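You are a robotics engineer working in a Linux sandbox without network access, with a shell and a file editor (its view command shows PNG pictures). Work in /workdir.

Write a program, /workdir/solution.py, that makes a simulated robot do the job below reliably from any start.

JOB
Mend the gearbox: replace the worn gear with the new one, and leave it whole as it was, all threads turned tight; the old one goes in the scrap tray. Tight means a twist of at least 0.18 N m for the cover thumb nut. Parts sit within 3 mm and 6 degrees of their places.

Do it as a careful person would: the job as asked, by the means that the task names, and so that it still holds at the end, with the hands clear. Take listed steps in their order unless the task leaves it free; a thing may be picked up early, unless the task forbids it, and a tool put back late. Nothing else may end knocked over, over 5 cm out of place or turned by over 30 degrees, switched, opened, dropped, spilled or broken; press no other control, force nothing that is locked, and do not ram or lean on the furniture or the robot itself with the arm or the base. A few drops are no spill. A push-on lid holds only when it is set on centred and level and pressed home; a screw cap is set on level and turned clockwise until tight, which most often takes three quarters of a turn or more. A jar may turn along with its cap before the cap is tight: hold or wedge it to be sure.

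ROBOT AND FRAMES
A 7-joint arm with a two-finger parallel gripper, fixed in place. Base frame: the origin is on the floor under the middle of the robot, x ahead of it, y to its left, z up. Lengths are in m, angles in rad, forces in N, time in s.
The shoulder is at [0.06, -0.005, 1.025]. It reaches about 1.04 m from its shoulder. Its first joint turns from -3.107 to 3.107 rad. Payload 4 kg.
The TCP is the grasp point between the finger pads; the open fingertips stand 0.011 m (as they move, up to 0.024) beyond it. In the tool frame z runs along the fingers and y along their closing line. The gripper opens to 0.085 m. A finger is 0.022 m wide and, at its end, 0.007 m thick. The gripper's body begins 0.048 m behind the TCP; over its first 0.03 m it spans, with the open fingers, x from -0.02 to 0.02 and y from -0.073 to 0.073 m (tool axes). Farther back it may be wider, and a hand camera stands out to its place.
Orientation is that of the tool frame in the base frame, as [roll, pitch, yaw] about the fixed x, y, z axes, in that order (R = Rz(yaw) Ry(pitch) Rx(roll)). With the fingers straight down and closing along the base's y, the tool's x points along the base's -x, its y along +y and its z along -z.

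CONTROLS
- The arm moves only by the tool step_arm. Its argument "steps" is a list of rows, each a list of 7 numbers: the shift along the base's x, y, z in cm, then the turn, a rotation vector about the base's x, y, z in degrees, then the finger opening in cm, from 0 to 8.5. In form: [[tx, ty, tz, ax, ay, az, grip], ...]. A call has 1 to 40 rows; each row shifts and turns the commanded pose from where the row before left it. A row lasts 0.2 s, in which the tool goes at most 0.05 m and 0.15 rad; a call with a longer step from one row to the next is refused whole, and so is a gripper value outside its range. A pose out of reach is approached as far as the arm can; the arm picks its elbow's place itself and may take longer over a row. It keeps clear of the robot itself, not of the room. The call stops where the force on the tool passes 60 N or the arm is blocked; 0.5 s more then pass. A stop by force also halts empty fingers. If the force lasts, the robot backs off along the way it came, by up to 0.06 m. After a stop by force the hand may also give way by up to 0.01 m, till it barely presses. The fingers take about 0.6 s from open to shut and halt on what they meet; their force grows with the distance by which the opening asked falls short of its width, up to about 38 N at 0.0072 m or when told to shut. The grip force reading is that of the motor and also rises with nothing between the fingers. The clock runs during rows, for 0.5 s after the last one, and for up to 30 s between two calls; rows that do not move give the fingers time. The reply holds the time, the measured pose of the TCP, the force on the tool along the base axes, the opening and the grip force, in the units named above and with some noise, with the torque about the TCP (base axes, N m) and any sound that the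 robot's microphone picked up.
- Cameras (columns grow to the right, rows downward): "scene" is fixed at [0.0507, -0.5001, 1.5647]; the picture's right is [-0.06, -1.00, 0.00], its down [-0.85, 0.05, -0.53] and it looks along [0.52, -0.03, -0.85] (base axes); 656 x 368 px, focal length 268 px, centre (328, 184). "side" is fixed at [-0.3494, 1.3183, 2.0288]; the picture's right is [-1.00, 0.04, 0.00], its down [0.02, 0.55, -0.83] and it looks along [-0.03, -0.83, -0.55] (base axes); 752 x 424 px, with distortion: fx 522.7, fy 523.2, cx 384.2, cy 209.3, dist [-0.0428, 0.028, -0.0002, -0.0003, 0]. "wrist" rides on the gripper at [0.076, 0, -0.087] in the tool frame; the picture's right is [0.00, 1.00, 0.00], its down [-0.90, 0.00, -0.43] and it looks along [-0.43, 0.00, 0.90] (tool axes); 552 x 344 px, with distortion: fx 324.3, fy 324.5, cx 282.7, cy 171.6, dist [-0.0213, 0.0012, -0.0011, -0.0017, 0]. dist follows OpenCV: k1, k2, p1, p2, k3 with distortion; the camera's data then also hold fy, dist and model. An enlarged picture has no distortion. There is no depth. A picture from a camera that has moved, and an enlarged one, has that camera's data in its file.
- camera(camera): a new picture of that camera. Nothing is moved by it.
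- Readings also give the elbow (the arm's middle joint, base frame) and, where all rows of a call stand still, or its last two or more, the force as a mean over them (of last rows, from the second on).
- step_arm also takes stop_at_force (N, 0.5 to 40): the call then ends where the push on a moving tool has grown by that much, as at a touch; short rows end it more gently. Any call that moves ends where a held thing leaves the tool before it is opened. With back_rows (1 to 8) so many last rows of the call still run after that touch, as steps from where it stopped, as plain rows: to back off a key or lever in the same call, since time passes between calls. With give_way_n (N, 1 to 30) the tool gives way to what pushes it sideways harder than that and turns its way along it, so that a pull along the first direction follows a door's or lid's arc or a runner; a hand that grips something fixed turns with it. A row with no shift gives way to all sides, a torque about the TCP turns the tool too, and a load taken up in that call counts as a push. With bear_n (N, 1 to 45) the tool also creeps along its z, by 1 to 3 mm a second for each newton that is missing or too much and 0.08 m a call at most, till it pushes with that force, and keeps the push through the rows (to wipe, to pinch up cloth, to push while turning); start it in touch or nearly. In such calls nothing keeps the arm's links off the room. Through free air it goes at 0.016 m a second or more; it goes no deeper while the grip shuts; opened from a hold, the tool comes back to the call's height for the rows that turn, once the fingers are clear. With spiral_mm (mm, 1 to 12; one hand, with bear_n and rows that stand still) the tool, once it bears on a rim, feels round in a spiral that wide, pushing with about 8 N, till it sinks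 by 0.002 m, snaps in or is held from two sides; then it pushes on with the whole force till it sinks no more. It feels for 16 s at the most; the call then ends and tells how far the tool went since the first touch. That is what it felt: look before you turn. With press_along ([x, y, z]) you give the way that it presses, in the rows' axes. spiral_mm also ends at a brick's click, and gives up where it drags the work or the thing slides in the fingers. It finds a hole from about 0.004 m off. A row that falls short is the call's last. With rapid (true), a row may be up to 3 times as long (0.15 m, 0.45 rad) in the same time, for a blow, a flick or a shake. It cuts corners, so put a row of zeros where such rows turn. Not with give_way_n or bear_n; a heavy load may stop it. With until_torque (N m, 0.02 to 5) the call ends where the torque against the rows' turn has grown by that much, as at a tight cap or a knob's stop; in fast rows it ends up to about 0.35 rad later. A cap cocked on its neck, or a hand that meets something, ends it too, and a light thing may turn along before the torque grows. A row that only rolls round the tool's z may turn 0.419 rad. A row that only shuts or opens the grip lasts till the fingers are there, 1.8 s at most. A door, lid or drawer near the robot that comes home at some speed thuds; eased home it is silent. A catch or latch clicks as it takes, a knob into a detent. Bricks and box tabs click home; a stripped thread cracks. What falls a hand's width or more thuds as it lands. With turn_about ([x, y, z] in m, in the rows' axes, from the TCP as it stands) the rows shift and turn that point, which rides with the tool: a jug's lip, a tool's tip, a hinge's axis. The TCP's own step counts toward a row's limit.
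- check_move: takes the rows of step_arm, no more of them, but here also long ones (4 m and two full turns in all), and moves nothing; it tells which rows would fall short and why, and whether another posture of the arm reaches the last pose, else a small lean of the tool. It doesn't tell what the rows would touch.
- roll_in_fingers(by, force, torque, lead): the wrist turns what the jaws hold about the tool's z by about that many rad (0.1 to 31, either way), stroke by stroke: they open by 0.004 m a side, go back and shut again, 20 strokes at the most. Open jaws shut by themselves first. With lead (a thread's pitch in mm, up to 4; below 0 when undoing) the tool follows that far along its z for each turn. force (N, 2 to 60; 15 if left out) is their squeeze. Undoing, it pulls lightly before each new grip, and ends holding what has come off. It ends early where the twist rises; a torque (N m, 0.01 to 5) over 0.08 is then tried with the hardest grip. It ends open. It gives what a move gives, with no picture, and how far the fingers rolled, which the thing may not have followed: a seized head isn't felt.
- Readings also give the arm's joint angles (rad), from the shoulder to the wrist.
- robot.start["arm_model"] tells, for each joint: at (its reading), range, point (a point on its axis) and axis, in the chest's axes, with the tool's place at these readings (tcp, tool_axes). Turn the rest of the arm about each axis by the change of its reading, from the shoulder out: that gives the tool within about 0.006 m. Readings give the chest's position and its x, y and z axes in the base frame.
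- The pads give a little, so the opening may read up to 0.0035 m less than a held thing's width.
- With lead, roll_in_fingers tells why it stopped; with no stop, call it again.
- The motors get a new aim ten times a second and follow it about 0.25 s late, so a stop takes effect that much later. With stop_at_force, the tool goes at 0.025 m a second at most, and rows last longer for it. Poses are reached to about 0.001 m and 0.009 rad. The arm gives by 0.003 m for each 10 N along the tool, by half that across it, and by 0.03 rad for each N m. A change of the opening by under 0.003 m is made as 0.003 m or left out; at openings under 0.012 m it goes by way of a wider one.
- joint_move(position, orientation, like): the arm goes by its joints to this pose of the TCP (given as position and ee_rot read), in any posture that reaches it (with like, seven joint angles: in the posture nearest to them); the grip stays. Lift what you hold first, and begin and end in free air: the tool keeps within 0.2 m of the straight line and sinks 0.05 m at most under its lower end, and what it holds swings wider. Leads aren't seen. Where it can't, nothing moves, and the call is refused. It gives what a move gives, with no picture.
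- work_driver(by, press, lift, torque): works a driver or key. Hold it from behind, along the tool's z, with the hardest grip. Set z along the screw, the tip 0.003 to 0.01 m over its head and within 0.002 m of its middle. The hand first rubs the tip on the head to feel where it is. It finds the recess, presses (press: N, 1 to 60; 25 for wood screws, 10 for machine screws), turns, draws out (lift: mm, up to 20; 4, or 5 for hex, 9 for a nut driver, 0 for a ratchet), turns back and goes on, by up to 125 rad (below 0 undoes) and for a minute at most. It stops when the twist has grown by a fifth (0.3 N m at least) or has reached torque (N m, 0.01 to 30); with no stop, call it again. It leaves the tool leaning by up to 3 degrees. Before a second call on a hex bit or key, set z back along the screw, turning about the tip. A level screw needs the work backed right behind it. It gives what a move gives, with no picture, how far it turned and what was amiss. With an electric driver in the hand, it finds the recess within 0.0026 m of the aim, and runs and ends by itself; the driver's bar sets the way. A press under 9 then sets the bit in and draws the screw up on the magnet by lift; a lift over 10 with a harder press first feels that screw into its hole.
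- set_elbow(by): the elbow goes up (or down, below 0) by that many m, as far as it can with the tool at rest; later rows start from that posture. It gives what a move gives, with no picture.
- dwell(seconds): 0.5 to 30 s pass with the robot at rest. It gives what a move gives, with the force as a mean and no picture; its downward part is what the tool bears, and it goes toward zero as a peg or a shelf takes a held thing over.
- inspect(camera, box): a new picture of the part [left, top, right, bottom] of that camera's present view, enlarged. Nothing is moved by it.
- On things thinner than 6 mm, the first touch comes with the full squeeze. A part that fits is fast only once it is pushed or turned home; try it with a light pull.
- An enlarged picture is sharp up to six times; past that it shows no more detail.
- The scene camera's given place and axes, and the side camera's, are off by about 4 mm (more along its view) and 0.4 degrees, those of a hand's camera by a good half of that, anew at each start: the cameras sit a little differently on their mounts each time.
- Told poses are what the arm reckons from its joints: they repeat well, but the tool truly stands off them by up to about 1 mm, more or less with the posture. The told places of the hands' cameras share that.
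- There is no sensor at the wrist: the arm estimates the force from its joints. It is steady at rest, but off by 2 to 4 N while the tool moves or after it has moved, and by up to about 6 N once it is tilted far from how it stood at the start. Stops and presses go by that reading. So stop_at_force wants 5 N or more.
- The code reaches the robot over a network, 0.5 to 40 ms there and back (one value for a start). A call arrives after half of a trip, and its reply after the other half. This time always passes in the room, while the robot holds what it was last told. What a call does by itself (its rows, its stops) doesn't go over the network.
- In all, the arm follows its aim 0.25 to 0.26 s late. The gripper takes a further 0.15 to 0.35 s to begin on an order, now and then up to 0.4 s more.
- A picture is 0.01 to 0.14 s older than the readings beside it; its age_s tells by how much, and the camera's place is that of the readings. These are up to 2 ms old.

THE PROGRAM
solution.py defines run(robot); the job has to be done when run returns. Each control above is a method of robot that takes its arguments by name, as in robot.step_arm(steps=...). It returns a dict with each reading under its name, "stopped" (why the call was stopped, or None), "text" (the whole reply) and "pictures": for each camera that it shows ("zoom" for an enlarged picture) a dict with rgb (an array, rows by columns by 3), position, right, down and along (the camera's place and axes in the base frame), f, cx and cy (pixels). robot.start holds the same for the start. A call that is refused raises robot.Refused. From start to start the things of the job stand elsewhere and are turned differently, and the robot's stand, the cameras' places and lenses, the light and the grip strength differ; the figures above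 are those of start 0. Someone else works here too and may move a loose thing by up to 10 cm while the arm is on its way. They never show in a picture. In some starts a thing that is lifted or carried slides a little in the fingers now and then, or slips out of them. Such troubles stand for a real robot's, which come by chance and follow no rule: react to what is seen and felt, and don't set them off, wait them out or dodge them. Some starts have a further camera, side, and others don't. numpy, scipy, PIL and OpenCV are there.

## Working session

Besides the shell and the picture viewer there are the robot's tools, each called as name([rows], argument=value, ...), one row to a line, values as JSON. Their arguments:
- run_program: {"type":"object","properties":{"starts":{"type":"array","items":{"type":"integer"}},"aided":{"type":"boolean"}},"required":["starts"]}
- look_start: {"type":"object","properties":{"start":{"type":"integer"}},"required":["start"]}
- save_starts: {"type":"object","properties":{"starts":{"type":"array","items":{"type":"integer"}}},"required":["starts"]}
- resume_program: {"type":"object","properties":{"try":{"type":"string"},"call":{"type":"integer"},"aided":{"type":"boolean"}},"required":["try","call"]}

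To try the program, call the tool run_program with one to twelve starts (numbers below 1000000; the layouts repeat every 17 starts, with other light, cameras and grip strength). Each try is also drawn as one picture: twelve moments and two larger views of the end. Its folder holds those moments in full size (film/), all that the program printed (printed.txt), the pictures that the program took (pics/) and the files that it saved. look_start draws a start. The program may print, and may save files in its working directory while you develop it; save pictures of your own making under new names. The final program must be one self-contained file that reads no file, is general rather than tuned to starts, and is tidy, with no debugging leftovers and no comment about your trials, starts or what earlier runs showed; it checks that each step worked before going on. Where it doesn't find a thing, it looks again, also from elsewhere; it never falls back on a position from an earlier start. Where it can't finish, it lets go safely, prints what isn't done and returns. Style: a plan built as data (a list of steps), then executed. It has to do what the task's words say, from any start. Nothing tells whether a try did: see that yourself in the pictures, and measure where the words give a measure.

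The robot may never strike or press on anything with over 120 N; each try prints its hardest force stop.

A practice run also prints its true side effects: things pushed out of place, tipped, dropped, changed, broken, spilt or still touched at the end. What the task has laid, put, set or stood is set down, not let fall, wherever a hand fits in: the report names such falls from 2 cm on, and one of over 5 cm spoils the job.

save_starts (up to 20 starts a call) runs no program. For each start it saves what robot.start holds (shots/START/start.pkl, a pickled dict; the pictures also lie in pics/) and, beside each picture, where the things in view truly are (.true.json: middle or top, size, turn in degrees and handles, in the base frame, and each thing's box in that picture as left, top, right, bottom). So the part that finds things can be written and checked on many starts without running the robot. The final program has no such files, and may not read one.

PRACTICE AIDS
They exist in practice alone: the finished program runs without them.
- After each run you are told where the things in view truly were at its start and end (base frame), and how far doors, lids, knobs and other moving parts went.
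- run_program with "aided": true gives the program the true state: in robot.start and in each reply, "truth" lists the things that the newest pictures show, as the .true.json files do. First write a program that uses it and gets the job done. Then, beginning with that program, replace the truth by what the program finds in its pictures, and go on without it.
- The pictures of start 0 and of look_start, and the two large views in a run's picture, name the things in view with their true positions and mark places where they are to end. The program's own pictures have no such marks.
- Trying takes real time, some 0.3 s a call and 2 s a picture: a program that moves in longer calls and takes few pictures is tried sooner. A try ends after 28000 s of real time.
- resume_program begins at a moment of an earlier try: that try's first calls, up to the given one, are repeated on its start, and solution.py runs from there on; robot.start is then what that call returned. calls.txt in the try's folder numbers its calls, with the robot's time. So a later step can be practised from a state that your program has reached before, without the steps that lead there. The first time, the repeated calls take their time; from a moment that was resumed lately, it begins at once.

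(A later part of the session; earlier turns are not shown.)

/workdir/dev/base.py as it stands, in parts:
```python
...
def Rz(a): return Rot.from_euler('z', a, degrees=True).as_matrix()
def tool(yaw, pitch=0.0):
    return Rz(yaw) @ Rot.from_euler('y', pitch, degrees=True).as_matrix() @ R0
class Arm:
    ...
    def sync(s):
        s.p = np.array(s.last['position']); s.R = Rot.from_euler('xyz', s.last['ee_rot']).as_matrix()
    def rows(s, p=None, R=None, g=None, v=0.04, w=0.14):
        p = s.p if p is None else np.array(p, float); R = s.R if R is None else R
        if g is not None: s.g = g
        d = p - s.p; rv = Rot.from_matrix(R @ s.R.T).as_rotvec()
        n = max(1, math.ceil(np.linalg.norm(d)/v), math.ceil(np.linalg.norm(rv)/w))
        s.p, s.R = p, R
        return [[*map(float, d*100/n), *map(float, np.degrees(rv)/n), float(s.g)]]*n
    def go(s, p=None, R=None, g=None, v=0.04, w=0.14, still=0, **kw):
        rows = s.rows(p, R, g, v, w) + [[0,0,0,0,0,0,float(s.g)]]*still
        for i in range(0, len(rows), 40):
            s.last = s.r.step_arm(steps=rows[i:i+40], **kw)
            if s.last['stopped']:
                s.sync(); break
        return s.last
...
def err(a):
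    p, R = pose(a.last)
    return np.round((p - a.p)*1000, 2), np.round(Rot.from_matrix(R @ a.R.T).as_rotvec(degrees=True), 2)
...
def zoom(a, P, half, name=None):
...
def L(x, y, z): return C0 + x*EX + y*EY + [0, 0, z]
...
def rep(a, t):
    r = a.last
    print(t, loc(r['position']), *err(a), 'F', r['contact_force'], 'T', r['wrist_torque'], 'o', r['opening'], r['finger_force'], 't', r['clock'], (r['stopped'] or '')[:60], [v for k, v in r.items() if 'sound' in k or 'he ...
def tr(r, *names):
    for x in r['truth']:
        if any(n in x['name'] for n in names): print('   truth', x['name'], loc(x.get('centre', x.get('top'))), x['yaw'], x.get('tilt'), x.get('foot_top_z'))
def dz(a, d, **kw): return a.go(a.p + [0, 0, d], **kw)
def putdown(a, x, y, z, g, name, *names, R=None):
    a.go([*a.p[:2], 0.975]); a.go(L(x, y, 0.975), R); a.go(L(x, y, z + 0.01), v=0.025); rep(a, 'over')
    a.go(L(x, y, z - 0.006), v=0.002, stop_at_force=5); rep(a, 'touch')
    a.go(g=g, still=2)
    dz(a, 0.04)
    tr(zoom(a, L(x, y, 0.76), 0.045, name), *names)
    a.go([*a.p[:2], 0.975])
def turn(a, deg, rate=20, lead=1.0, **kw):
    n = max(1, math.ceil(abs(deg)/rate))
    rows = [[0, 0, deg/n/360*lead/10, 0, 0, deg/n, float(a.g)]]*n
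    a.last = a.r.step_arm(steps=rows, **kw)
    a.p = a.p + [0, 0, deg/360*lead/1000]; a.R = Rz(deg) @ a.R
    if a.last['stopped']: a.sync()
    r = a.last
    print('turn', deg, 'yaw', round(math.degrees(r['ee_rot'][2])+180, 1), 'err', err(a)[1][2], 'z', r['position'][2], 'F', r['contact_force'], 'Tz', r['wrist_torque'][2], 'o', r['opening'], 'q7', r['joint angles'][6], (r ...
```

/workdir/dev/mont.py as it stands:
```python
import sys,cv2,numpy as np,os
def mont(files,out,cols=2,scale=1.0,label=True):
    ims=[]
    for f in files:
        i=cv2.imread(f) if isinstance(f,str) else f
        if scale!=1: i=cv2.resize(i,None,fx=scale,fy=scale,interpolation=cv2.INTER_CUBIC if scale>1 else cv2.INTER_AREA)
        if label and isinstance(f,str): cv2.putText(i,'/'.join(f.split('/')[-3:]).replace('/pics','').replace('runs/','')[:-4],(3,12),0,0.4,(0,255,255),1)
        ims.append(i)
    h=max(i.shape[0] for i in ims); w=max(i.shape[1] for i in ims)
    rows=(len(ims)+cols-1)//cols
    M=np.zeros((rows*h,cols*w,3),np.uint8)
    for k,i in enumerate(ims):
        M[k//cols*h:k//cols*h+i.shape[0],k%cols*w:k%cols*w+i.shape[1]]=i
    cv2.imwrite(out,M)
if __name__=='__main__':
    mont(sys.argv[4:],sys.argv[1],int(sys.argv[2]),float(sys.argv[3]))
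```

```bash
cd /workdir; cat dev/base.py > solution.py; cat >> solution.py <<'EOF'
def undo(a, x, y, name):
    z = 0.9315
    a.go([*a.p[:2], 0.95], g=3.6)
    a.go(L(x, y, 0.95), tool(45))
    for k in range(14):
        a.go(L(x, y, z), g=3.6, v=0.01)
        a.go(g=0)
        turn(a, 180); z += 0.0005
        if k >= 7:
            f0 = a.last['contact_force'][2]
            dz(a, 0.003, v=0.001); 
            print(k, 'lift', f0, a.last['contact_force'][2], err(a)[0])
            r = zoom(a, a.p - [0, 0, 0.02], 0.03); tr(r, 'thumb')
            if a.last['contact_force'][2] > f0 - 4: break
            dz(a, -0.003)
        a.go(g=3.6)
        a.go(L(x, y, 0.947))
        a.go(R=tool(135), w=0.4); a.go(R=tool(45), w=0.4)
    dz(a, 0.02, v=0.005)
    tr(zoom(a, a.p - [0, 0, 0.03], 0.03, name), 'thumb', 'ice')
def run(robot):
    a = Arm(robot); a.g = 4.0
    undo(a, 0.0335, -0.0551, 'nutB_hand')
    a.go(R=tool(135)); a.go(R=tool(45))
    putdown(a, 0.14, -0.10, 0.9315 - 0.901 + 0.748, 4.0, 'nut_table', 'thumb', R=tool(0))
    a.go(L(0, 0, 0.975), tool(45))
    undo(a, -0.0627, -0.0127, 'nutA_hand')
    putdown(a, -0.14, -0.13, 0.9315 - 0.901 + 0.748, 4.0, 'nutA_table', 'thumb', R=tool(250))
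EOF
```

```text
(no output)
```

resume_program(try="006_start0", call=41, aided=true)

```text
start 0: the program ran to its end; ended at 279 s after 155 calls; force stops 0; side effects: none; picture: runs/009_start0/film.png
truly, at the start (base frame, m): ice cream churn middle [0.46, -0.477, 0.827], turned -135.0 degrees; new gear middle [0.595, -0.229, 0.764], turned -134.0 degrees; green double gear middle [0.424, -0.512, 0.877], turned -135.0 degrees; brass drive pinion middle [0.464, -0.522, 0.897], turned -135.0 degrees; clear gear cover middle [0.455, -0.476, 0.907], turned -135.0 degrees; orange spacer collar middle [0.464, -0.521, 0.907], turned -135.0 degrees; red churn crank middle [0.488, -0.497, 0.934], turned -135.0 degrees; cover thumb nut middle [0.495, -0.424, 0.909], turned -135.0 degrees; cover thumb nut middle [0.397, -0.462, 0.909], turned -135.0 degrees; black crank cap middle [0.464, -0.521, 0.933], turned -135.0 degrees; worn gear middle [0.46, -0.477, 0.874], turned -135.0 degrees; icream scrap top [0.199, -0.637, 0.752], turned -142.0 degrees; blue spares tray middle [0.602, -0.236, 0.756], turned -134.0 degrees
truly, at the end (base frame, m): ice cream churn middle [0.459, -0.476, 0.827], turned -135.0 degrees; new gear middle [0.595, -0.229, 0.764], turned -134.0 degrees; green double gear middle [0.424, -0.511, 0.877], turned -133.0 degrees; brass drive pinion middle [0.463, -0.522, 0.897], turned -136.0 degrees; clear gear cover middle [0.455, -0.475, 0.907], turned -134.0 degrees; orange spacer collar middle [0.314, -0.566, 0.754], turned -131.0 degrees; red churn crank middle [0.555, -0.332, 0.769], turned -46.0 degrees; cover thumb nut middle [0.494, -0.424, 0.913], turned -125.0 degrees; cover thumb nut middle [0.29, -0.506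, 0.756], turned 0.0 degrees; black crank cap middle [0.358, -0.608, 0.756], turned -134.0 degrees; worn gear middle [0.459, -0.476, 0.874], turned -135.0 degrees; icream scrap top [0.199, -0.637, 0.752], turned -142.0 degrees; blue spares tray middle [0.602, -0.236, 0.756], turned -134.0 degrees; churn leaflet middle [0.658, -0.674, 0.881], turned -135.0 degrees
 thumb nut [-62.7 -12.7 909. ] -135.0 0 [0.901, 0.917]
   truth cover thumb nut [ 33.5 -55.1 913. ] 45.0 0 [0.905, 0.921]
turn 180 yaw 225.2 err 0.21 z 0.9403 F [3.3, -0.9, 3.1] Tz -0.16 o 0.0269 q7 1.274  
9 lift 3.1 1.1 [-0.47 -0.07  4.  ]
   truth cover thumb nut [-62.7 -12.7 909. ] -135.0 0 [0.901, 0.917]
   truth cover thumb nut [ 33.5 -55.1 918. ] -135.0 1 [0.91, 0.926]
   truth ice cream churn [-1.20e+00 -7.00e-01  8.27e+02] -135.0 0 [0.748, 0.906]
   truth cover thumb nut [-62.7 -12.7 909. ] -135.0 0 [0.901, 0.917]
   truth cover thumb nut [ 33.5 -55.1 938. ] -135.0 1 [0.93, 0.946]
over [ 139.7 -100.2  792.3] [0.09 0.38 3.8 ] [-0.32 -0.29 -0.02] F [0.9, -1.2, 2.7] T [0.18, 0.19, -0.22] o 0.0269 37.7 t 176.6  []
touch [ 140.  -100.1  781.9] [0. 0. 0.] [0. 0. 0.] F [1.4, -1.6, 3.0] T [0.49, 0.34, -0.16] o 0.0269 37.2 t 179.0 stopped in row 9: the force on the tool changed by as much a []
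   truth cover thumb nut [-62.7 -12.7 909. ] -135.0 0 [0.901, 0.917]
   truth cover thumb nut [140.2 -99.6 756. ] 0.0 0 [0.748, 0.764]
turn 180 yaw 225.2 err 0.21 z 0.9322 F [-1.6, 0.6, 2.1] Tz -0.16 o 0.0269 q7 1.117  
turn 180 yaw 225.1 err 0.09 z 0.9332 F [2.3, 0.5, 2.2] Tz -0.07 o 0.0269 q7 1.105  
turn 180 yaw 225.3 err 0.32 z 0.9344 F [-1.4, 3.3, 1.6] Tz -0.01 o 0.0269 q7 1.107  
turn 180 yaw 225.4 err 0.38 z 0.9346 F [-1.7, 0.8, 2.0] Tz -0.06 o 0.0269 q7 1.105  
turn 180 yaw 224.8 err -0.2 z 0.9351 F [2.4, -0.6, 3.9] Tz -0.2 o 0.0269 q7 1.119  
turn 180 yaw 225.3 err 0.32 z 0.9362 F [-1.2, 2.4, 1.8] Tz -0.19 o 0.0269 q7 1.107  
turn 180 yaw 224.9 err -0.08 z 0.9368 F [1.9, 0.3, 3.4] Tz -0.1 o 0.0269 q7 1.119  
turn 180 yaw 225.1 err 0.09 z 0.9387 F [-2.5, 2.0, 3.7] Tz -0.13 o 0.0269 q7 1.119  
7 lift 3.7 -0.2 [-0.28 -0.62  0.2 ]
   truth cover thumb nut [-62.7 -12.7 913. ] -131.0 0 [0.905, 0.921]
   truth cover thumb nut [140.2 -99.6 756. ] 0.0 0 [0.748, 0.764]
   truth ice cream churn [-5.00e-01 -1.40e+00  8.27e+02] -135.0 0 [0.748, 0.906]
   truth cover thumb nut [-62.  -13.4 913. ] -125.0 0 [0.905, 0.921]
   truth cover thumb nut [140.2 -99.6 756. ] 0.0 0 [0.748, 0.764]
over [-140.2 -130.2  788.5] [0.01 0.28 0.  ] [-0.02  0.29 -0.21] F [2.1, -2.2, 4.6] T [0.15, 0.25, -0.1] o 0.0 30.3 t 272.4  []
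touch [-140.2 -129.5  772.8] [ 0.51 -0.22  0.3 ] [-0.04  0.23 -0.21] F [0.9, 1.0, 3.7] T [-0.02, 0.01, 0.0] o 0.0 30.5 t 274.7  []
   truth cover thumb nut [-62.  -13.4 913. ] -125.0 0 [0.905, 0.921]
   truth cover thumb nut [140.2 -99.6 756. ] 0.0 0 [0.748, 0.764]
```

```bash
cd /workdir; grep -v "62.7 -12.7 909" runs/009_start0/printed.txt | cut -c1-150 | head -60
```

```text
turn 180 yaw 225.4 err 0.44 z 0.9326 F [4.9, 0.2, 3.6] Tz -0.18 o 0.0269 q7 1.162  
turn 180 yaw 225.0 err -0.02 z 0.933 F [2.7, -0.7, 2.8] Tz -0.14 o 0.0269 q7 1.19  
turn 180 yaw 225.0 err -0.02 z 0.9338 F [0.7, -1.3, 4.2] Tz -0.18 o 0.0269 q7 1.232  
turn 180 yaw 224.9 err -0.08 z 0.9345 F [3.1, 1.1, 4.3] Tz -0.2 o 0.0269 q7 1.276  
turn 180 yaw 224.8 err -0.19 z 0.9351 F [2.7, -0.8, 3.3] Tz -0.11 o 0.0269 q7 1.269  
turn 180 yaw 225.2 err 0.21 z 0.9362 F [3.8, -1.5, 3.0] Tz -0.28 o 0.0269 q7 1.276  
turn 180 yaw 225.3 err 0.32 z 0.9367 F [3.1, -0.3, 2.2] Tz -0.37 o 0.0269 q7 1.276  
turn 180 yaw 225.3 err 0.26 z 0.938 F [3.2, -0.5, 0.8] Tz -0.27 o 0.0269 q7 1.271  
7 lift 0.8 -3.7 [ 0.23 -0.37 -0.5 ]
   truth cover thumb nut [ 33.5 -55.1 913. ] -136.0 0 [0.905, 0.921]
turn 180 yaw 225.4 err 0.38 z 0.9385 F [2.3, -0.1, 2.8] Tz -0.08 o 0.0269 q7 1.271  
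8 lift 2.8 -1.8 [ 0.63 -0.07 -0.5 ]
   truth cover thumb nut [ 33.5 -55.1 913. ] 45.0 0 [0.905, 0.921]
turn 180 yaw 225.2 err 0.21 z 0.9403 F [3.3, -0.9, 3.1] Tz -0.16 o 0.0269 q7 1.274  
9 lift 3.1 1.1 [-0.47 -0.07  4.  ]
   truth cover thumb nut [ 33.5 -55.1 918. ] -135.0 1 [0.91, 0.926]
   truth ice cream churn [-1.20e+00 -7.00e-01  8.27e+02] -135.0 0 [0.748, 0.906]
   truth cover thumb nut [ 33.5 -55.1 938. ] -135.0 1 [0.93, 0.946]
over [ 139.7 -100.2  792.3] [0.09 0.38 3.8 ] [-0.32 -0.29 -0.02] F [0.9, -1.2, 2.7] T [0.18, 0.19, -0.22] o 0.0269 37.7 t 176.6  []
touch [ 140.  -100.1  781.9] [0. 0. 0.] [0. 0. 0.] F [1.4, -1.6, 3.0] T [0.49, 0.34, -0.16] o 0.0269 37.2 t 179.0 stopped in row 9: the force on the t
   truth cover thumb nut [140.2 -99.6 756. ] 0.0 0 [0.748, 0.764]
turn 180 yaw 225.2 err 0.21 z 0.9322 F [-1.6, 0.6, 2.1] Tz -0.16 o 0.0269 q7 1.117  
turn 180 yaw 225.1 err 0.09 z 0.9332 F [2.3, 0.5, 2.2] Tz -0.07 o 0.0269 q7 1.105  
turn 180 yaw 225.3 err 0.32 z 0.9344 F [-1.4, 3.3, 1.6] Tz -0.01 o 0.0269 q7 1.107  
turn 180 yaw 225.4 err 0.38 z 0.9346 F [-1.7, 0.8, 2.0] Tz -0.06 o 0.0269 q7 1.105  
turn 180 yaw 224.8 err -0.2 z 0.9351 F [2.4, -0.6, 3.9] Tz -0.2 o 0.0269 q7 1.119  
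turn 180 yaw 225.3 err 0.32 z 0.9362 F [-1.2, 2.4, 1.8] Tz -0.19 o 0.0269 q7 1.107  
turn 180 yaw 224.9 err -0.08 z 0.9368 F [1.9, 0.3, 3.4] Tz -0.1 o 0.0269 q7 1.119  
turn 180 yaw 225.1 err 0.09 z 0.9387 F [-2.5, 2.0, 3.7] Tz -0.13 o 0.0269 q7 1.119  
7 lift 3.7 -0.2 [-0.28 -0.62  0.2 ]
   truth cover thumb nut [-62.7 -12.7 913. ] -131.0 0 [0.905, 0.921]
   truth cover thumb nut [140.2 -99.6 756. ] 0.0 0 [0.748, 0.764]
   truth ice cream churn [-5.00e-01 -1.40e+00  8.27e+02] -135.0 0 [0.748, 0.906]
   truth cover thumb nut [-62.  -13.4 913. ] -125.0 0 [0.905, 0.921]
   truth cover thumb nut [140.2 -99.6 756. ] 0.0 0 [0.748, 0.764]
over [-140.2 -130.2  788.5] [0.01 0.28 0.  ] [-0.02  0.29 -0.21] F [2.1, -2.2, 4.6] T [0.15, 0.25, -0.1] o 0.0 30.3 t 272.4  []
touch [-140.2 -129.5  772.8] [ 0.51 -0.22  0.3 ] [-0.04  0.23 -0.21] F [0.9, 1.0, 3.7] T [-0.02, 0.01, 0.0] o 0.0 30.5 t 274.7  []
   truth cover thumb nut [-62.  -13.4 913. ] -125.0 0 [0.905, 0.921]
   truth cover thumb nut [140.2 -99.6 756. ] 0.0 0 [0.748, 0.764]
```

```bash
cd /workdir; python3 - <<'EOF'
s=open('dev/base.py').read()
s=s.replace('''        s.p, s.R = p, R
        return [[*map(float, d*100/n), *map(float, np.degrees(rv)/n), float(s.g)]]*n
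''','''        p0, R0_, out = s.p, s.R, []
        for k in range(1, n + 1):
            t = np.round((p0 + d*k/n - s.p)*100, 2)
            q = np.round(Rot.from_matrix(Rot.from_rotvec(rv*k/n).as_matrix() @ R0_ @ s.R.T).as_rotvec(degrees=True), 1)
            s.p = s.p + t/100; s.R = Rot.from_rotvec(q, degrees=True).as_matrix() @ s.R
            out.append([*map(float, t), *map(float, q), float(s.g)])
        return out
''')
s=s[:s.index('def turn(')]+'''def turn(a, deg, rate=20, lead=1.0, quiet=False, **kw):
    n = max(1, math.ceil(abs(deg)/rate)); p0, R0_ = a.p, a.R
    rows = []
    for k in range(1, n+1): rows += a.rows(p0 + [0, 0, deg*k/n/360*lead/1000], Rz(deg*k/n) @ R0_, w=0.41)
    r = a.last = a.r.step_arm(steps=rows, **kw)
    if a.last['stopped']: a.sync()
    if not quiet: print('turn', deg, 'yaw', round(math.degrees(r['ee_rot'][2])+180, 1), 'err', err(a)[1][2], 'z', r['position'][2], 'F', r['contact_force'], 'Tz', r['wrist_torque'][2], 'o', r['opening'], (r['stopped'] or '')[:70], [v for k, v in r.items() if 'sound' in k or 'hear' in k or 'micro' in k])
np.set_printoptions(suppress=True)
'''
open('dev/base.py','w').write(s)
EOF
cat dev/base.py > solution.py; cat >> solution.py <<'EOF'
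def run(robot):
    a = Arm(robot); a.g = 4.0
    a.go(L(-0.14, -0.13, 0.80), g=2.0); a.go(L(-0.14, -0.13, 0.778), v=0.005)
    for i in range(11):
        dz(a, -0.001); rep(a, 'push')
    print(a.last.keys())
    dz(a, 0.02)
    a.go([*a.p[:2], 0.975]); a.go(L(-0.062, -0.0134, 0.975), tool(135), g=3.6); a.go(R=tool(45))
    a.go(L(-0.062, -0.0134, 0.935)); a.go(g=0)
    for k in range(6):
        turn(a, 45)
    dz(a, 0.02, v=0.004); rep(a, 'lift')
    tr(zoom(a, a.p - [0, 0, 0.03], 0.03, 'nutA_hand'), 'thumb')
    putdown(a, -0.14, -0.13, 0.9315 - 0.901 + 0.748, 4.0, 'nutA_table', 'thumb', R=tool(250))
    a.go(L(0, 0, 1.0), tool(135))
    for yaw in (135, 225, 45):
        a.go(R=tool(135)); a.go(R=tool(yaw)); zoom(a, L(0, 0, 0.9), 0.07, f'cover_{yaw}')
    a.go(L(-0.0158, -0.0132, 0.96), g=2.6); a.go(L(-0.0158, -0.0132, 0.928)); a.go(g=0); rep(a, 'cover')
    dz(a, 0.045, v=0.004); rep(a, 'lift')
    tr(zoom(a, a.p - [0, 0, 0.03], 0.07, 'cover_hand'), 'cover')
    robot.camera(camera='wrist')
    putdown(a, -0.20, 0.07, 0.928 - 0.896 + 0.748, 2.6, 'cover_table', 'gear cover', R=tool(135))
    a.go(L(0, 0, 0.99), tool(135))
    for yaw in (135, 225, 45, -20):
        a.go(R=tool(135)); a.go(R=tool(yaw)); zoom(a, L(0.01, 0, 0.89), 0.055, f'open_{yaw}')
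EOF
```

```text
(no output)
```

resume_program(try="009_start0", call=196, aided=true)

```text
start 0: the program ran to its end; ended at 373 s after 72 calls; force stops 0; side effects: none; picture: runs/010_start0/film.png
truly, at the start (base frame, m): ice cream churn middle [0.46, -0.477, 0.827], turned -135.0 degrees; new gear middle [0.595, -0.229, 0.764], turned -134.0 degrees; green double gear middle [0.424, -0.512, 0.877], turned -135.0 degrees; brass drive pinion middle [0.464, -0.522, 0.897], turned -135.0 degrees; clear gear cover middle [0.455, -0.476, 0.907], turned -135.0 degrees; orange spacer collar middle [0.464, -0.521, 0.907], turned -135.0 degrees; red churn crank middle [0.488, -0.497, 0.934], turned -135.0 degrees; cover thumb nut middle [0.495, -0.424, 0.909], turned -135.0 degrees; cover thumb nut middle [0.397, -0.462, 0.909], turned -135.0 degrees; black crank cap middle [0.464, -0.521, 0.933], turned -135.0 degrees; worn gear middle [0.46, -0.477, 0.874], turned -135.0 degrees; icream scrap top [0.199, -0.637, 0.752], turned -142.0 degrees; blue spares tray middle [0.602, -0.236, 0.756], turned -134.0 degrees
truly, at the end (base frame, m): ice cream churn middle [0.46, -0.476, 0.827], turned -135.0 degrees; new gear middle [0.595, -0.229, 0.764], turned -134.0 degrees; green double gear middle [0.425, -0.512, 0.877], turned -134.0 degrees; brass drive pinion middle [0.463, -0.522, 0.897], turned -136.0 degrees; clear gear cover middle [0.454, -0.476, 0.907], turned -135.0 degrees; orange spacer collar middle [0.314, -0.566, 0.754], turned -131.0 degrees; red churn crank middle [0.555, -0.332, 0.769], turned -46.0 degrees; cover thumb nut middle [0.467, -0.287, 0.756], turned 94.0 degrees; cover thumb nut middle [0.29, -0.506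, 0.756], turned 0.0 degrees; black crank cap middle [0.358, -0.608, 0.756], turned -134.0 degrees; worn gear middle [0.46, -0.476, 0.874], turned -135.0 degrees; icream scrap top [0.199, -0.637, 0.752], turned -142.0 degrees; churn leaflet middle [0.658, -0.674, 0.881], turned -135.0 degrees; blue spares tray middle [0.602, -0.236, 0.756], turned -134.0 degrees; scrap tray middle [0.199, -0.637, 0.756], turned -142.0 degrees
9] [0. 0. 0.] F [-1.2, -0.1, 11.2] T [0.11, 0.26, -0.15] o 0.0198 0.6 t 289.1  []
push [-140.4 -129.   771.9] [ 1.  -0.4  4.9] [0. 0. 0.] F [-1.7, 0.2, 13.2] T [0.12, 0.29, -0.16] o 0.0198 0.4 t 289.9  []
dict_keys(['stopped', 'text', 'clock', 'position', 'ee_rot', 'contact_force', 'wrist_torque', 'opening', 'finger_force', 'joint angles', 'elbow', "joints allow a turn about the tool's z of", 'chest position', 'chest axes', 'truth', 'pictures'])
turn 45 yaw 90.3 err 0.29 z 0.9345 F [1.0, -1.3, 3.8] Tz -0.16 o 0.0262  []
turn 45 yaw 135.4 err 0.44 z 0.9346 F [0.0, 1.0, 2.7] Tz -0.34 o 0.0262  []
turn 45 yaw 180.4 err 0.41 z 0.9347 F [0.7, 1.9, 2.1] Tz -0.13 o 0.0262  []
turn 45 yaw 225.4 err 0.39 z 0.9348 F [-0.6, 2.5, 2.7] Tz -0.09 o 0.0262  []
turn 45 yaw 270.3 err 0.31 z 0.9349 F [0.5, 2.2, 2.4] Tz -0.19 o 0.0262  []
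turn 45 yaw 315.5 err 0.52 z 0.935 F [-0.6, 2.4, 2.5] Tz -0.31 o 0.0262  []
lift [-61.9 -12.6 955.7] [ 0.5 -0.6  0.1] [ 0.24 -0.04  0.35] F [2.1, -2.3, 0.2] T [0.3, 0.41, -0.09] o 0.0253 38.0 t 310.3  []
   truth cover thumb nut [-61.3 -12.7 932. ] 159.0 0 [0.924, 0.94]
   truth cover thumb nut [140.2 -99.6 756. ] 0.0 0 [0.748, 0.764]
over [-140.4 -129.1  787.4] [ 0.9 -0.3 -1.1] [-0.08  0.06  0.2 ] F [-0.1, -1.7, 3.1] T [0.25, 0.12, -0.09] o 0.0253 37.5 t 315.7  []
touch [-140.3 -129.2  779.5] [0. 0. 0.] [0. 0. 0.] F [0.9, -1.7, 3.4] T [0.37, 0.18, -0.08] o 0.0253 37.8 t 317.8 stopped in row 8: the force on the tool changed by as much a []
   truth cover thumb nut [-139.8 -129.3  756. ] 94.0 0 [0.748, 0.764]
   truth cover thumb nut [140.2 -99.6 756. ] 0.0 0 [0.748, 0.764]
cover [-15.3 -13.4 927.9] [-0.5 -0.2 -0.1] [-0.02  0.02  0.02] F [2.8, -1.1, 3.2] T [0.19, 0.49, -0.22] o 0.0141 37.9 t 339.2  []
lift [-16.  -13.  954.4] [0. 0. 0.] [0. 0. 0.] F [-0.1, -0.5, 0.1] T [0.03, 0.17, -0.3] o 0.0 28.5 t 340.9 stopped in row 8: the held thing left the tool; the commande []
   truth clear gear cover [  3.1  -4.9 907. ] -135.0 0 [0.896, 0.919]
   truth cover thumb nut [-139.8 -129.3  756. ] 94.0 0 [0.748, 0.764]
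   truth cover thumb nut [140.2 -99.6 756. ] 0.0 0 [0.748, 0.764]
over [-177.1   58.3  789.5] [-24.4  -7.9  -0.5] [ -0.11  -0.32 -11.35] F [2.0, 0.2, 3.4] T [0.02, 0.16, -0.06] o 0.0 28.5 t 346.7  []
touch [-176.8   58.2  785.1] [0. 0. 0.] [0. 0. 0.] F [1.4, -1.0, 2.9] T [0.2, 0.19, -0.23] o 0.0 28.4 t 348.1 stopped in row 4: the force on the tool changed by as much a []
   truth clear gear cover [  3.1  -4.9 907. ] -135.0 0 [0.896, 0.919]
```

```bash
cd /workdir; cut -c1-250 runs/010_start0/printed.txt | head -22
```

```text
push [-140.4 -129.4  776. ] [ 0.7 -0.1 -1. ] [-0.07  0.15 -0.  ] F [0.7, -2.3, 3.2] T [0.33, 0.18, -0.14] o 0.0198 0.1 t 282.6  []
push [-140.2 -129.5  774.9] [ 0.5 -0.2 -1.1] [-0.07  0.15 -0.  ] F [0.8, -1.7, 3.6] T [0.22, 0.18, -0.1] o 0.0198 0.0 t 283.4  []
push [-140.5 -129.3  774. ] [ 0.8 -0.1 -1. ] [-0.07  0.15 -0.  ] F [2.0, -1.0, 4.2] T [0.07, 0.34, -0.1] o 0.0198 0.1 t 284.1  []
push [-140.5 -129.5  774. ] [ 0.7 -0.  -0. ] [-0.07  0.15 -0.  ] F [2.0, -1.0, 4.2] T [0.07, 0.35, -0.1] o 0.0198 0.1 t 284.8  []
push [-140.1 -129.1  772.7] [ 0.7 -0.5 -0.3] [-0.07  0.15 -0.  ] F [0.6, -0.5, 2.2] T [0.0, 0.21, -0.08] o 0.0198 0.1 t 285.5  []
push [-140.3 -129.1  771.9] [ 0.8 -0.4 -0.1] [-0.11  0.04  0.  ] F [0.7, -1.2, 3.8] T [0.06, 0.26, -0.16] o 0.0198 0.2 t 286.2  []
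push [-140.3 -129.1  771.9] [ 0.9 -0.4  0.9] [0. 0. 0.] F [-0.4, -0.6, 7.5] T [0.1, 0.24, -0.16] o 0.0198 0.1 t 287.0  []
push [-140.3 -129.1  771.9] [ 0.9 -0.4  1.9] [0. 0. 0.] F [-0.3, -0.5, 7.3] T [0.07, 0.25, -0.16] o 0.0198 0.0 t 287.7  []
push [-140.3 -129.1  771.9] [ 0.9 -0.4  2.9] [0. 0. 0.] F [-0.8, -0.4, 9.3] T [0.09, 0.26, -0.16] o 0.0198 0.0 t 288.4  []
push [-140.3 -129.1  771.9] [ 0.9 -0.4  3.9] [0. 0. 0.] F [-1.2, -0.1, 11.2] T [0.11, 0.26, -0.15] o 0.0198 0.6 t 289.1  []
push [-140.4 -129.   771.9] [ 1.  -0.4  4.9] [0. 0. 0.] F [-1.7, 0.2, 13.2] T [0.12, 0.29, -0.16] o 0.0198 0.4 t 289.9  []
dict_keys(['stopped', 'text', 'clock', 'position', 'ee_rot', 'contact_force', 'wrist_torque', 'opening', 'finger_force', 'joint angles', 'elbow', "joints allow a turn about the tool's z of", 'chest position', 'chest axes', 'truth', 'pictures'])
turn 45 yaw 90.3 err 0.29 z 0.9345 F [1.0, -1.3, 3.8] Tz -0.16 o 0.0262  []
turn 45 yaw 135.4 err 0.44 z 0.9346 F [0.0, 1.0, 2.7] Tz -0.34 o 0.0262  []
turn 45 yaw 180.4 err 0.41 z 0.9347 F [0.7, 1.9, 2.1] Tz -0.13 o 0.0262  []
turn 45 yaw 225.4 err 0.39 z 0.9348 F [-0.6, 2.5, 2.7] Tz -0.09 o 0.0262  []
turn 45 yaw 270.3 err 0.31 z 0.9349 F [0.5, 2.2, 2.4] Tz -0.19 o 0.0262  []
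turn 45 yaw 315.5 err 0.52 z 0.935 F [-0.6, 2.4, 2.5] Tz -0.31 o 0.0262  []
lift [-61.9 -12.6 955.7] [ 0.5 -0.6  0.1] [ 0.24 -0.04  0.35] F [2.1, -2.3, 0.2] T [0.3, 0.41, -0.09] o 0.0253 38.0 t 310.3  []
   truth cover thumb nut [-61.3 -12.7 932. ] 159.0 0 [0.924, 0.94]
   truth cover thumb nut [140.2 -99.6 756. ] 0.0 0 [0.748, 0.764]
over [-140.4 -129.1  787.4] [ 0.9 -0.3 -1.1] [-0.08  0.06  0.2 ] F [-0.1, -1.7, 3.1] T [0.25, 0.12, -0.09] o 0.0253 37.5 t 315.7  []
```

```bash
cd /workdir; P=runs/010_start0; python3 dev/mont.py view/a.png 3 1 $P/nutA_hand.png $P/nutA_table.png $P/cover_135.png $P/cover_225.png $P/cover_45.png $P/cover_hand.png; grep -n "" runs/010_start0/calls.txt | sed -n '235,252p'
```

```text
235:235 326.8 s inspect
236:236 327.5 s step_arm
237:237 330.5 s step_arm
238:238 330.5 s inspect
239:239 333.4 s step_arm
240:240 336.4 s step_arm
241:241 336.4 s inspect
242:242 337.3 s step_arm
243:243 338.0 s step_arm
244:244 339.2 s step_arm
245:245 340.9 s step_arm
246:246 341.0 s inspect
247:247 341.0 s camera
248:248 341.7 s step_arm
249:249 344.5 s step_arm
250:250 346.7 s step_arm
251:251 348.1 s step_arm
252:252 349.6 s step_arm
```

View /workdir/view/a.png

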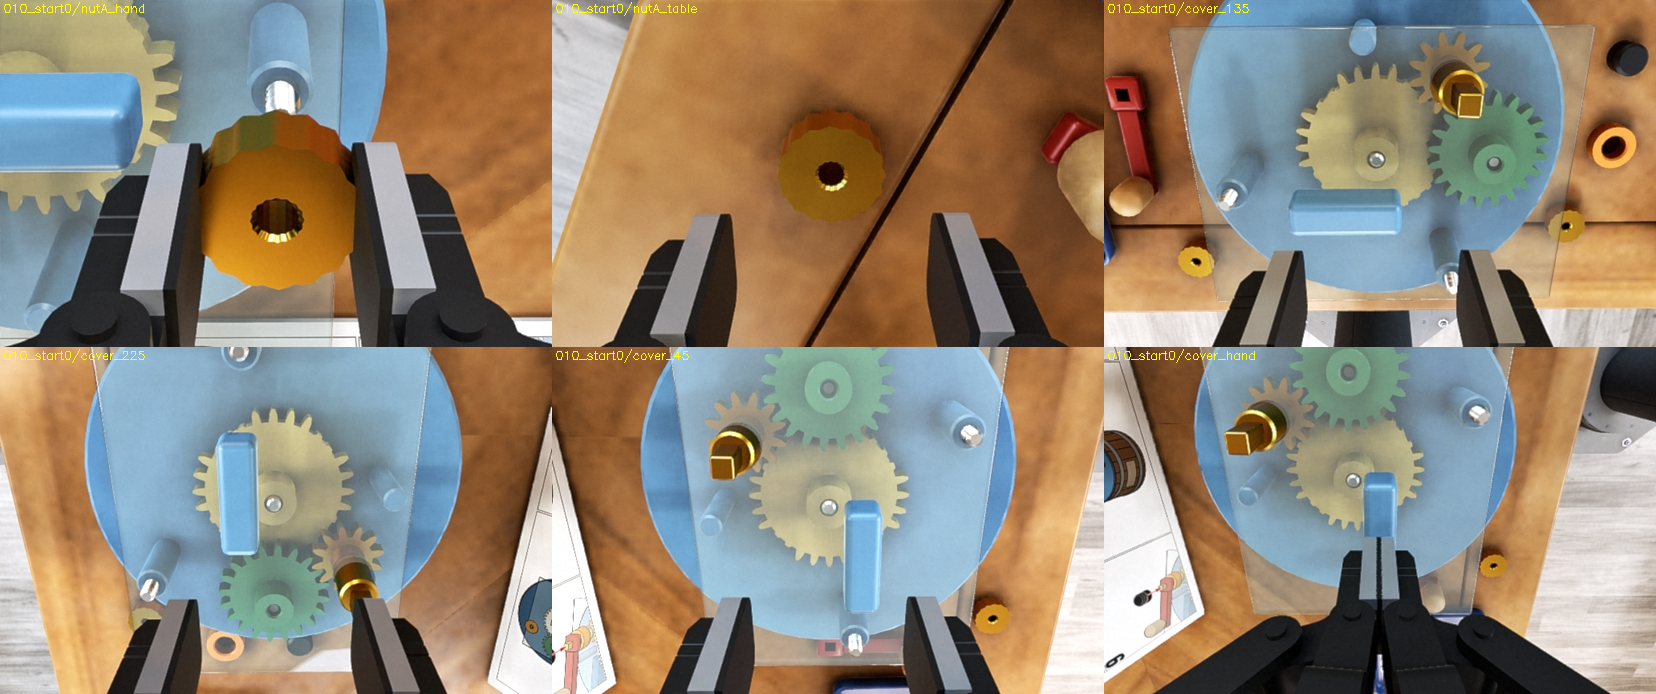

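```bash
cd /workdir; cat dev/base.py > solution.py; cat >> solution.py <<'EOF'
def run(robot):
    a = Arm(robot); a.g = 0
    for i in range(9):
        dz(a, 0.002); rep(a, 'pull')
        if i % 2 == 0: tr(zoom(a, a.p - [0, 0, 0.03], 0.07, f'pull{i}'), 'gear cover', 'ice', 'pinion')
EOF
```

```text
(no output)
```

resume_program(try="010_start0", call=244, aided=true)

```text
start 0: the program ran to its end; ended at 346 s after 14 calls; force stops 0; side effects: icream cover is still touched; picture: runs/011_start0/film.png
truly, at the start (base frame, m): ice cream churn middle [0.46, -0.477, 0.827], turned -135.0 degrees; new gear middle [0.595, -0.229, 0.764], turned -134.0 degrees; green double gear middle [0.424, -0.512, 0.877], turned -135.0 degrees; brass drive pinion middle [0.464, -0.522, 0.897], turned -135.0 degrees; clear gear cover middle [0.455, -0.476, 0.907], turned -135.0 degrees; orange spacer collar middle [0.464, -0.521, 0.907], turned -135.0 degrees; red churn crank middle [0.488, -0.497, 0.934], turned -135.0 degrees; cover thumb nut middle [0.495, -0.424, 0.909], turned -135.0 degrees; cover thumb nut middle [0.397, -0.462, 0.909], turned -135.0 degrees; black crank cap middle [0.464, -0.521, 0.933], turned -135.0 degrees; worn gear middle [0.46, -0.477, 0.874], turned -135.0 degrees; icream scrap top [0.199, -0.637, 0.752], turned -142.0 degrees; blue spares tray middle [0.602, -0.236, 0.756], turned -134.0 degrees
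truly, at the end (base frame, m): ice cream churn middle [0.46, -0.476, 0.827], turned -135.0 degrees; new gear middle [0.595, -0.229, 0.764], turned -134.0 degrees; green double gear middle [0.425, -0.512, 0.877], turned -134.0 degrees; brass drive pinion middle [0.463, -0.522, 0.897], turned -136.0 degrees; clear gear cover middle [0.456, -0.476, 0.926], turned -135.0 degrees; orange spacer collar middle [0.314, -0.566, 0.754], turned -131.0 degrees; red churn crank middle [0.555, -0.332, 0.769], turned -46.0 degrees; cover thumb nut middle [0.467, -0.287, 0.756], turned 94.0 degrees; cover thumb nut middle [0.29, -0.506, 0.756], turned 0.0 degrees; black crank cap middle [0.358, -0.608, 0.756], turned -134.0 degrees; worn gear middle [0.46, -0.476, 0.874], turned -135.0 degrees; icream scrap top [0.199, -0.637, 0.752], turned -142.0 degrees; churn leaflet middle [0.658, -0.674, 0.881], turned -135.0 degrees; blue spares tray middle [0.602, -0.236, 0.756], turned -134.0 degrees; scrap tray middle [0.199, -0.637, 0.756], turned -142.0 degrees
pull [-15.5 -13.3 929.3] [ 0.2  0.2 -0.4] [ 0.12 -0.04  0.06] F [0.6, -0.2, 1.5] T [0.12, 0.18, -0.24] o 0.0141 37.5 t 339.9  []
   truth ice cream churn [ -1.2  -0.7 827. ] -135.0 0 [0.748, 0.906]
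   truth brass drive pinion [ 29.2  34.  897. ] -136.0 0 [0.862, 0.931]
   truth clear gear cover [  2.3  -4.2 909. ] -135.0 0 [0.897, 0.921]
pull [-15.6 -13.4 932. ] [0.2 0.3 0.3] [0.04 0.04 0.06] F [0.1, -0.9, 0.8] T [0.17, 0.14, -0.32] o 0.0141 37.8 t 340.6  []
pull [-15.4 -13.2 934. ] [0.2 0.  0.3] [0.04 0.04 0.06] F [1.5, -1.3, -0.2] T [0.21, 0.27, -0.35] o 0.0141 37.7 t 341.4  []
   truth ice cream churn [ -1.2  -0.7 827. ] -135.0 0 [0.748, 0.906]
   truth brass drive pinion [ 29.2  34.  897. ] -136.0 0 [0.862, 0.931]
   truth clear gear cover [  2.3  -4.2 914. ] -135.0 0 [0.902, 0.925]
pull [-15.5 -12.9 935.5] [ 0.5 -0.1 -0.2] [0.04 0.04 0.06] F [0.4, -2.4, -0.3] T [0.34, 0.15, -0.25] o 0.0141 37.8 t 342.1  []
pull [-15.2 -13.4 938.2] [-0.1  0.   0.5] [0.04 0.04 0.06] F [2.6, -1.0, 0.3] T [0.13, 0.47, -0.27] o 0.0141 37.8 t 342.9  []
   truth ice cream churn [ -1.2  -0.7 827. ] -135.0 0 [0.748, 0.906]
   truth brass drive pinion [ 29.2  34.  897. ] -136.0 0 [0.862, 0.931]
   truth clear gear cover [  2.3  -4.2 918. ] -135.0 0 [0.906, 0.93]
pull [-15.5 -13.1 940.1] [0.3 0.  0.4] [0.04 0.04 0.06] F [1.1, 0.5, 0.8] T [0.03, 0.17, -0.34] o 0.0141 37.4 t 343.6  []
pull [-15.6 -13.2 941.8] [0.3 0.2 0.1] [0.04 0.04 0.06] F [0.6, -0.5, 0.7] T [0.22, 0.05, -0.28] o 0.0141 38.1 t 344.3  []
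   truth ice cream churn [ -1.2  -0.7 827. ] -135.0 0 [0.748, 0.906]
   truth brass drive pinion [ 29.2  34.  897. ] -136.0 0 [0.862, 0.931]
   truth clear gear cover [  2.3  -4.2 922. ] -135.0 0 [0.91, 0.933]
pull [-15.5 -13.3 944.1] [0.2 0.2 0.4] [ 0.12 -0.04  0.06] F [1.8, -0.2, 1.5] T [0.16, 0.24, -0.18] o 0.0141 37.6 t 345.1  []
pull [-15.7 -13.  946.2] [0.5 0.1 0.5] [ 0.12 -0.04  0.06] F [1.8, -1.6, 1.2] T [0.29, 0.17, -0.2] o 0.0141 37.8 t 345.8  []
   truth ice cream churn [ -1.2  -0.7 827. ] -135.0 0 [0.748, 0.906]
   truth brass drive pinion [ 29.2  34.  897. ] -136.0 0 [0.862, 0.932]
   truth clear gear cover [  1.6  -3.5 926. ] -135.0 0 [0.914, 0.937]
```

```bash
cd /workdir; cut -c1-200 runs/011_start0/printed.txt | head -12
```

```text
pull [-15.5 -13.3 929.3] [ 0.2  0.2 -0.4] [ 0.12 -0.04  0.06] F [0.6, -0.2, 1.5] T [0.12, 0.18, -0.24] o 0.0141 37.5 t 339.9  []
   truth ice cream churn [ -1.2  -0.7 827. ] -135.0 0 [0.748, 0.906]
   truth brass drive pinion [ 29.2  34.  897. ] -136.0 0 [0.862, 0.931]
   truth clear gear cover [  2.3  -4.2 909. ] -135.0 0 [0.897, 0.921]
pull [-15.6 -13.4 932. ] [0.2 0.3 0.3] [0.04 0.04 0.06] F [0.1, -0.9, 0.8] T [0.17, 0.14, -0.32] o 0.0141 37.8 t 340.6  []
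pull [-15.4 -13.2 934. ] [0.2 0.  0.3] [0.04 0.04 0.06] F [1.5, -1.3, -0.2] T [0.21, 0.27, -0.35] o 0.0141 37.7 t 341.4  []
   truth ice cream churn [ -1.2  -0.7 827. ] -135.0 0 [0.748, 0.906]
   truth brass drive pinion [ 29.2  34.  897. ] -136.0 0 [0.862, 0.931]
   truth clear gear cover [  2.3  -4.2 914. ] -135.0 0 [0.902, 0.925]
pull [-15.5 -12.9 935.5] [ 0.5 -0.1 -0.2] [0.04 0.04 0.06] F [0.4, -2.4, -0.3] T [0.34, 0.15, -0.25] o 0.0141 37.8 t 342.1  []
pull [-15.2 -13.4 938.2] [-0.1  0.   0.5] [0.04 0.04 0.06] F [2.6, -1.0, 0.3] T [0.13, 0.47, -0.27] o 0.0141 37.8 t 342.9  []
   truth ice cream churn [ -1.2  -0.7 827. ] -135.0 0 [0.748, 0.906]
```

```bash
cd /workdir; cat dev/base.py > solution.py; cat >> solution.py <<'EOF'
def run(robot):
    a = Arm(robot); a.g = 0
    for i in range(6):
        dz(a, 0.004); rep(a, 'pull')
        if a.last['opening'] < 0.005:
            tr(zoom(a, a.p - [0, 0, 0.03], 0.07, 'lost'), 'gear cover', 'pinion'); return
    tr(zoom(a, a.p - [0, 0, 0.03], 0.07, 'cover_hand'), 'gear cover')
    robot.camera(camera='wrist')
    a.go(L(-0.0158, -0.0132, 0.975), tool(135))
    putdown(a, 0.25, 0.07, 0.928 - 0.896 + 0.748, 2.6, 'cover_table', 'gear cover', R=tool(135, -0))
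EOF
```

```text
(no output)
```

resume_program(try="011_start0", call=258, aided=true)

```text
start 0: the program ran to its end; ended at 363 s after 17 calls; force stops 0; side effects: none; picture: runs/012_start0/film.png
truly, at the start (base frame, m): ice cream churn middle [0.46, -0.477, 0.827], turned -135.0 degrees; new gear middle [0.595, -0.229, 0.764], turned -134.0 degrees; green double gear middle [0.424, -0.512, 0.877], turned -135.0 degrees; brass drive pinion middle [0.464, -0.522, 0.897], turned -135.0 degrees; clear gear cover middle [0.455, -0.476, 0.907], turned -135.0 degrees; orange spacer collar middle [0.464, -0.521, 0.907], turned -135.0 degrees; red churn crank middle [0.488, -0.497, 0.934], turned -135.0 degrees; cover thumb nut middle [0.495, -0.424, 0.909], turned -135.0 degrees; cover thumb nut middle [0.397, -0.462, 0.909], turned -135.0 degrees; black crank cap middle [0.464, -0.521, 0.933], turned -135.0 degrees; worn gear middle [0.46, -0.477, 0.874], turned -135.0 degrees; icream scrap top [0.199, -0.637, 0.752], turned -142.0 degrees; blue spares tray middle [0.602, -0.236, 0.756], turned -134.0 degrees
truly, at the end (base frame, m): ice cream churn middle [0.46, -0.476, 0.827], turned -135.0 degrees; new gear middle [0.595, -0.229, 0.764], turned -134.0 degrees; green double gear middle [0.425, -0.512, 0.877], turned -134.0 degrees; brass drive pinion middle [0.463, -0.522, 0.897], turned -136.0 degrees; clear gear cover middle [0.395, -0.62, 0.771], turned -45.0 degrees; orange spacer collar middle [0.314, -0.566, 0.754], turned -131.0 degrees; red churn crank middle [0.555, -0.332, 0.769], turned -46.0 degrees; cover thumb nut middle [0.467, -0.287, 0.756], turned 94.0 degrees; cover thumb nut middle [0.29, -0.506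, 0.756], turned 0.0 degrees; black crank cap middle [0.357, -0.607, 0.756], turned -134.0 degrees; worn gear middle [0.46, -0.476, 0.874], turned -135.0 degrees; icream scrap top [0.199, -0.637, 0.752], turned -142.0 degrees; scrap tray middle [0.199, -0.637, 0.756], turned -142.0 degrees; churn leaflet middle [0.658, -0.674, 0.881], turned -135.0 degrees
pull [-15.8 -13.  949.9] [-0.1  0.  -0.2] [-0.08  0.08  0.  ] F [1.0, -0.2, -0.9] T [0.05, 0.01, -0.16] o 0.0141 37.5 t 346.6  []
pull [-16.  -13.2 953.7] [-0.1  0.2 -0.4] [0. 0. 0.] F [1.1, -1.0, 1.6] T [0.1, 0.01, -0.19] o 0.0141 37.6 t 347.3  []
pull [-16.  -13.4 957.8] [-0.2  0.4 -0.3] [-0.08  0.08  0.  ] F [1.9, -1.5, 0.2] T [0.15, 0.16, -0.27] o 0.0141 37.9 t 348.0  []
pull [-15.6 -13.4 961.8] [-0.5  0.1 -0.3] [-0.08  0.08  0.  ] F [-0.4, -1.3, 0.7] T [0.2, -0.18, -0.4] o 0.0141 37.3 t 348.8  []
pull [-15.5 -13.4 965.9] [-0.6  0.  -0.2] [-0.08  0.08  0.  ] F [0.8, -0.3, 0.8] T [0.14, 0.06, -0.29] o 0.0141 37.3 t 349.5  []
pull [-15.5 -13.4 969.8] [-0.6  0.  -0.3] [-0.08  0.08  0.  ] F [2.0, -0.6, 0.7] T [0.08, 0.3, -0.29] o 0.0141 38.0 t 350.2  []
   truth clear gear cover [  2.3  -4.2 950. ] -135.0 0 [0.938, 0.961]
over [155.   39.7 795.7] [45.8 88.6  5.7] [-1.05 -0.68 -0.06] F [0.2, -1.4, 13.3] T [0.26, 0.09, -0.13] o 0.0141 37.5 t 358.1  []
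touch [154.9  38.9 795.7] [0. 0. 0.] [0. 0. 0.] F [2.3, -0.8, 4.5] T [0.24, 0.39, -0.05] o 0.0141 37.8 t 359.1 stopped in row 3: the force on the tool changed by as much a []
   truth clear gear cover [146.6  55.2 771. ] -45.0 9 [0.748, 0.795]
```

```bash
cd /workdir; cat dev/base.py > solution.py; cat >> solution.py <<'EOF'
def run(robot):
    a = Arm(robot); a.g = 0
    rows = a.rows(a.p + [0, 0, 0.045], v=0.004)
    a.last = robot.step_arm(steps=rows[:3]); rep(a, 'pull')
    tr(zoom(a, a.p - [0, 0, 0.06], 0.07, 'pull'), 'gear cover', 'pinion', 'ice')
    a.last = robot.step_arm(steps=rows[3:]); rep(a, 'pull')
    tr(zoom(a, a.p - [0, 0, 0.03], 0.07, 'pull2'), 'gear cover', 'pinion', 'ice')
EOF
```

```text
(no output)
```

resume_program(try="010_start0", call=244, aided=true)

```text
start 0: the program ran to its end; ended at 343 s after 4 calls; force stops 0; side effects: icream cover is still touched; picture: runs/013_start0/film.png
truly, at the start (base frame, m): ice cream churn middle [0.46, -0.477, 0.827], turned -135.0 degrees; new gear middle [0.595, -0.229, 0.764], turned -134.0 degrees; green double gear middle [0.424, -0.512, 0.877], turned -135.0 degrees; brass drive pinion middle [0.464, -0.522, 0.897], turned -135.0 degrees; clear gear cover middle [0.455, -0.476, 0.907], turned -135.0 degrees; orange spacer collar middle [0.464, -0.521, 0.907], turned -135.0 degrees; red churn crank middle [0.488, -0.497, 0.934], turned -135.0 degrees; cover thumb nut middle [0.495, -0.424, 0.909], turned -135.0 degrees; cover thumb nut middle [0.397, -0.462, 0.909], turned -135.0 degrees; black crank cap middle [0.464, -0.521, 0.933], turned -135.0 degrees; worn gear middle [0.46, -0.477, 0.874], turned -135.0 degrees; icream scrap top [0.199, -0.637, 0.752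], turned -142.0 degrees; blue spares tray middle [0.602, -0.236, 0.756], turned -134.0 degrees
truly, at the end (base frame, m): ice cream churn middle [0.46, -0.476, 0.827], turned -135.0 degrees; new gear middle [0.595, -0.229, 0.764], turned -134.0 degrees; green double gear middle [0.425, -0.512, 0.877], turned -134.0 degrees; brass drive pinion middle [0.463, -0.522, 0.897], turned -136.0 degrees; clear gear cover middle [0.455, -0.475, 0.953], turned -135.0 degrees; orange spacer collar middle [0.314, -0.566, 0.754], turned -131.0 degrees; red churn crank middle [0.555, -0.332, 0.769], turned -46.0 degrees; cover thumb nut middle [0.467, -0.287, 0.756], turned 94.0 degrees; cover thumb nut middle [0.29, -0.506, 0.756], turned 0.0 degrees; black crank cap middle [0.358, -0.608, 0.756], turned -134.0 degrees; worn gear middle [0.46, -0.476, 0.874], turned -135.0 degrees; icream scrap top [0.199, -0.637, 0.752], turned -142.0 degrees; churn leaflet middle [0.658, -0.674, 0.881], turned -135.0 degrees; blue spares tray middle [0.602, -0.236, 0.756], turned -134.0 degrees; scrap tray middle [0.199, -0.637, 0.756], turned -142.0 degrees
pull [-15.5 -13.4 939. ] [  0.1   0.2 -33.7] [0.04 0.04 0.06] F [0.5, -1.6, 0.4] T [0.17, 0.26, -0.17] o 0.0141 37.5 t 340.3  []
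   truth ice cream churn [ -1.2  -0.7 827. ] -135.0 0 [0.748, 0.906]
   truth brass drive pinion [ 29.2  34.  897. ] -136.0 0 [0.862, 0.931]
   truth clear gear cover [  1.6  -4.9 919. ] -135.0 0 [0.907, 0.93]
pull [-15.8 -13.4 973. ] [0.3 0.4 0.3] [0.04 0.04 0.06] F [1.9, -0.7, 1.7] T [0.17, 0.24, -0.13] o 0.0141 37.8 t 342.6  []
   truth ice cream churn [ -1.2  -0.7 827. ] -135.0 0 [0.748, 0.906]
   truth brass drive pinion [ 29.2  34.  897. ] -136.0 0 [0.862, 0.931]
   truth clear gear cover [  1.6  -4.9 953. ] -135.0 0 [0.941, 0.964]
```

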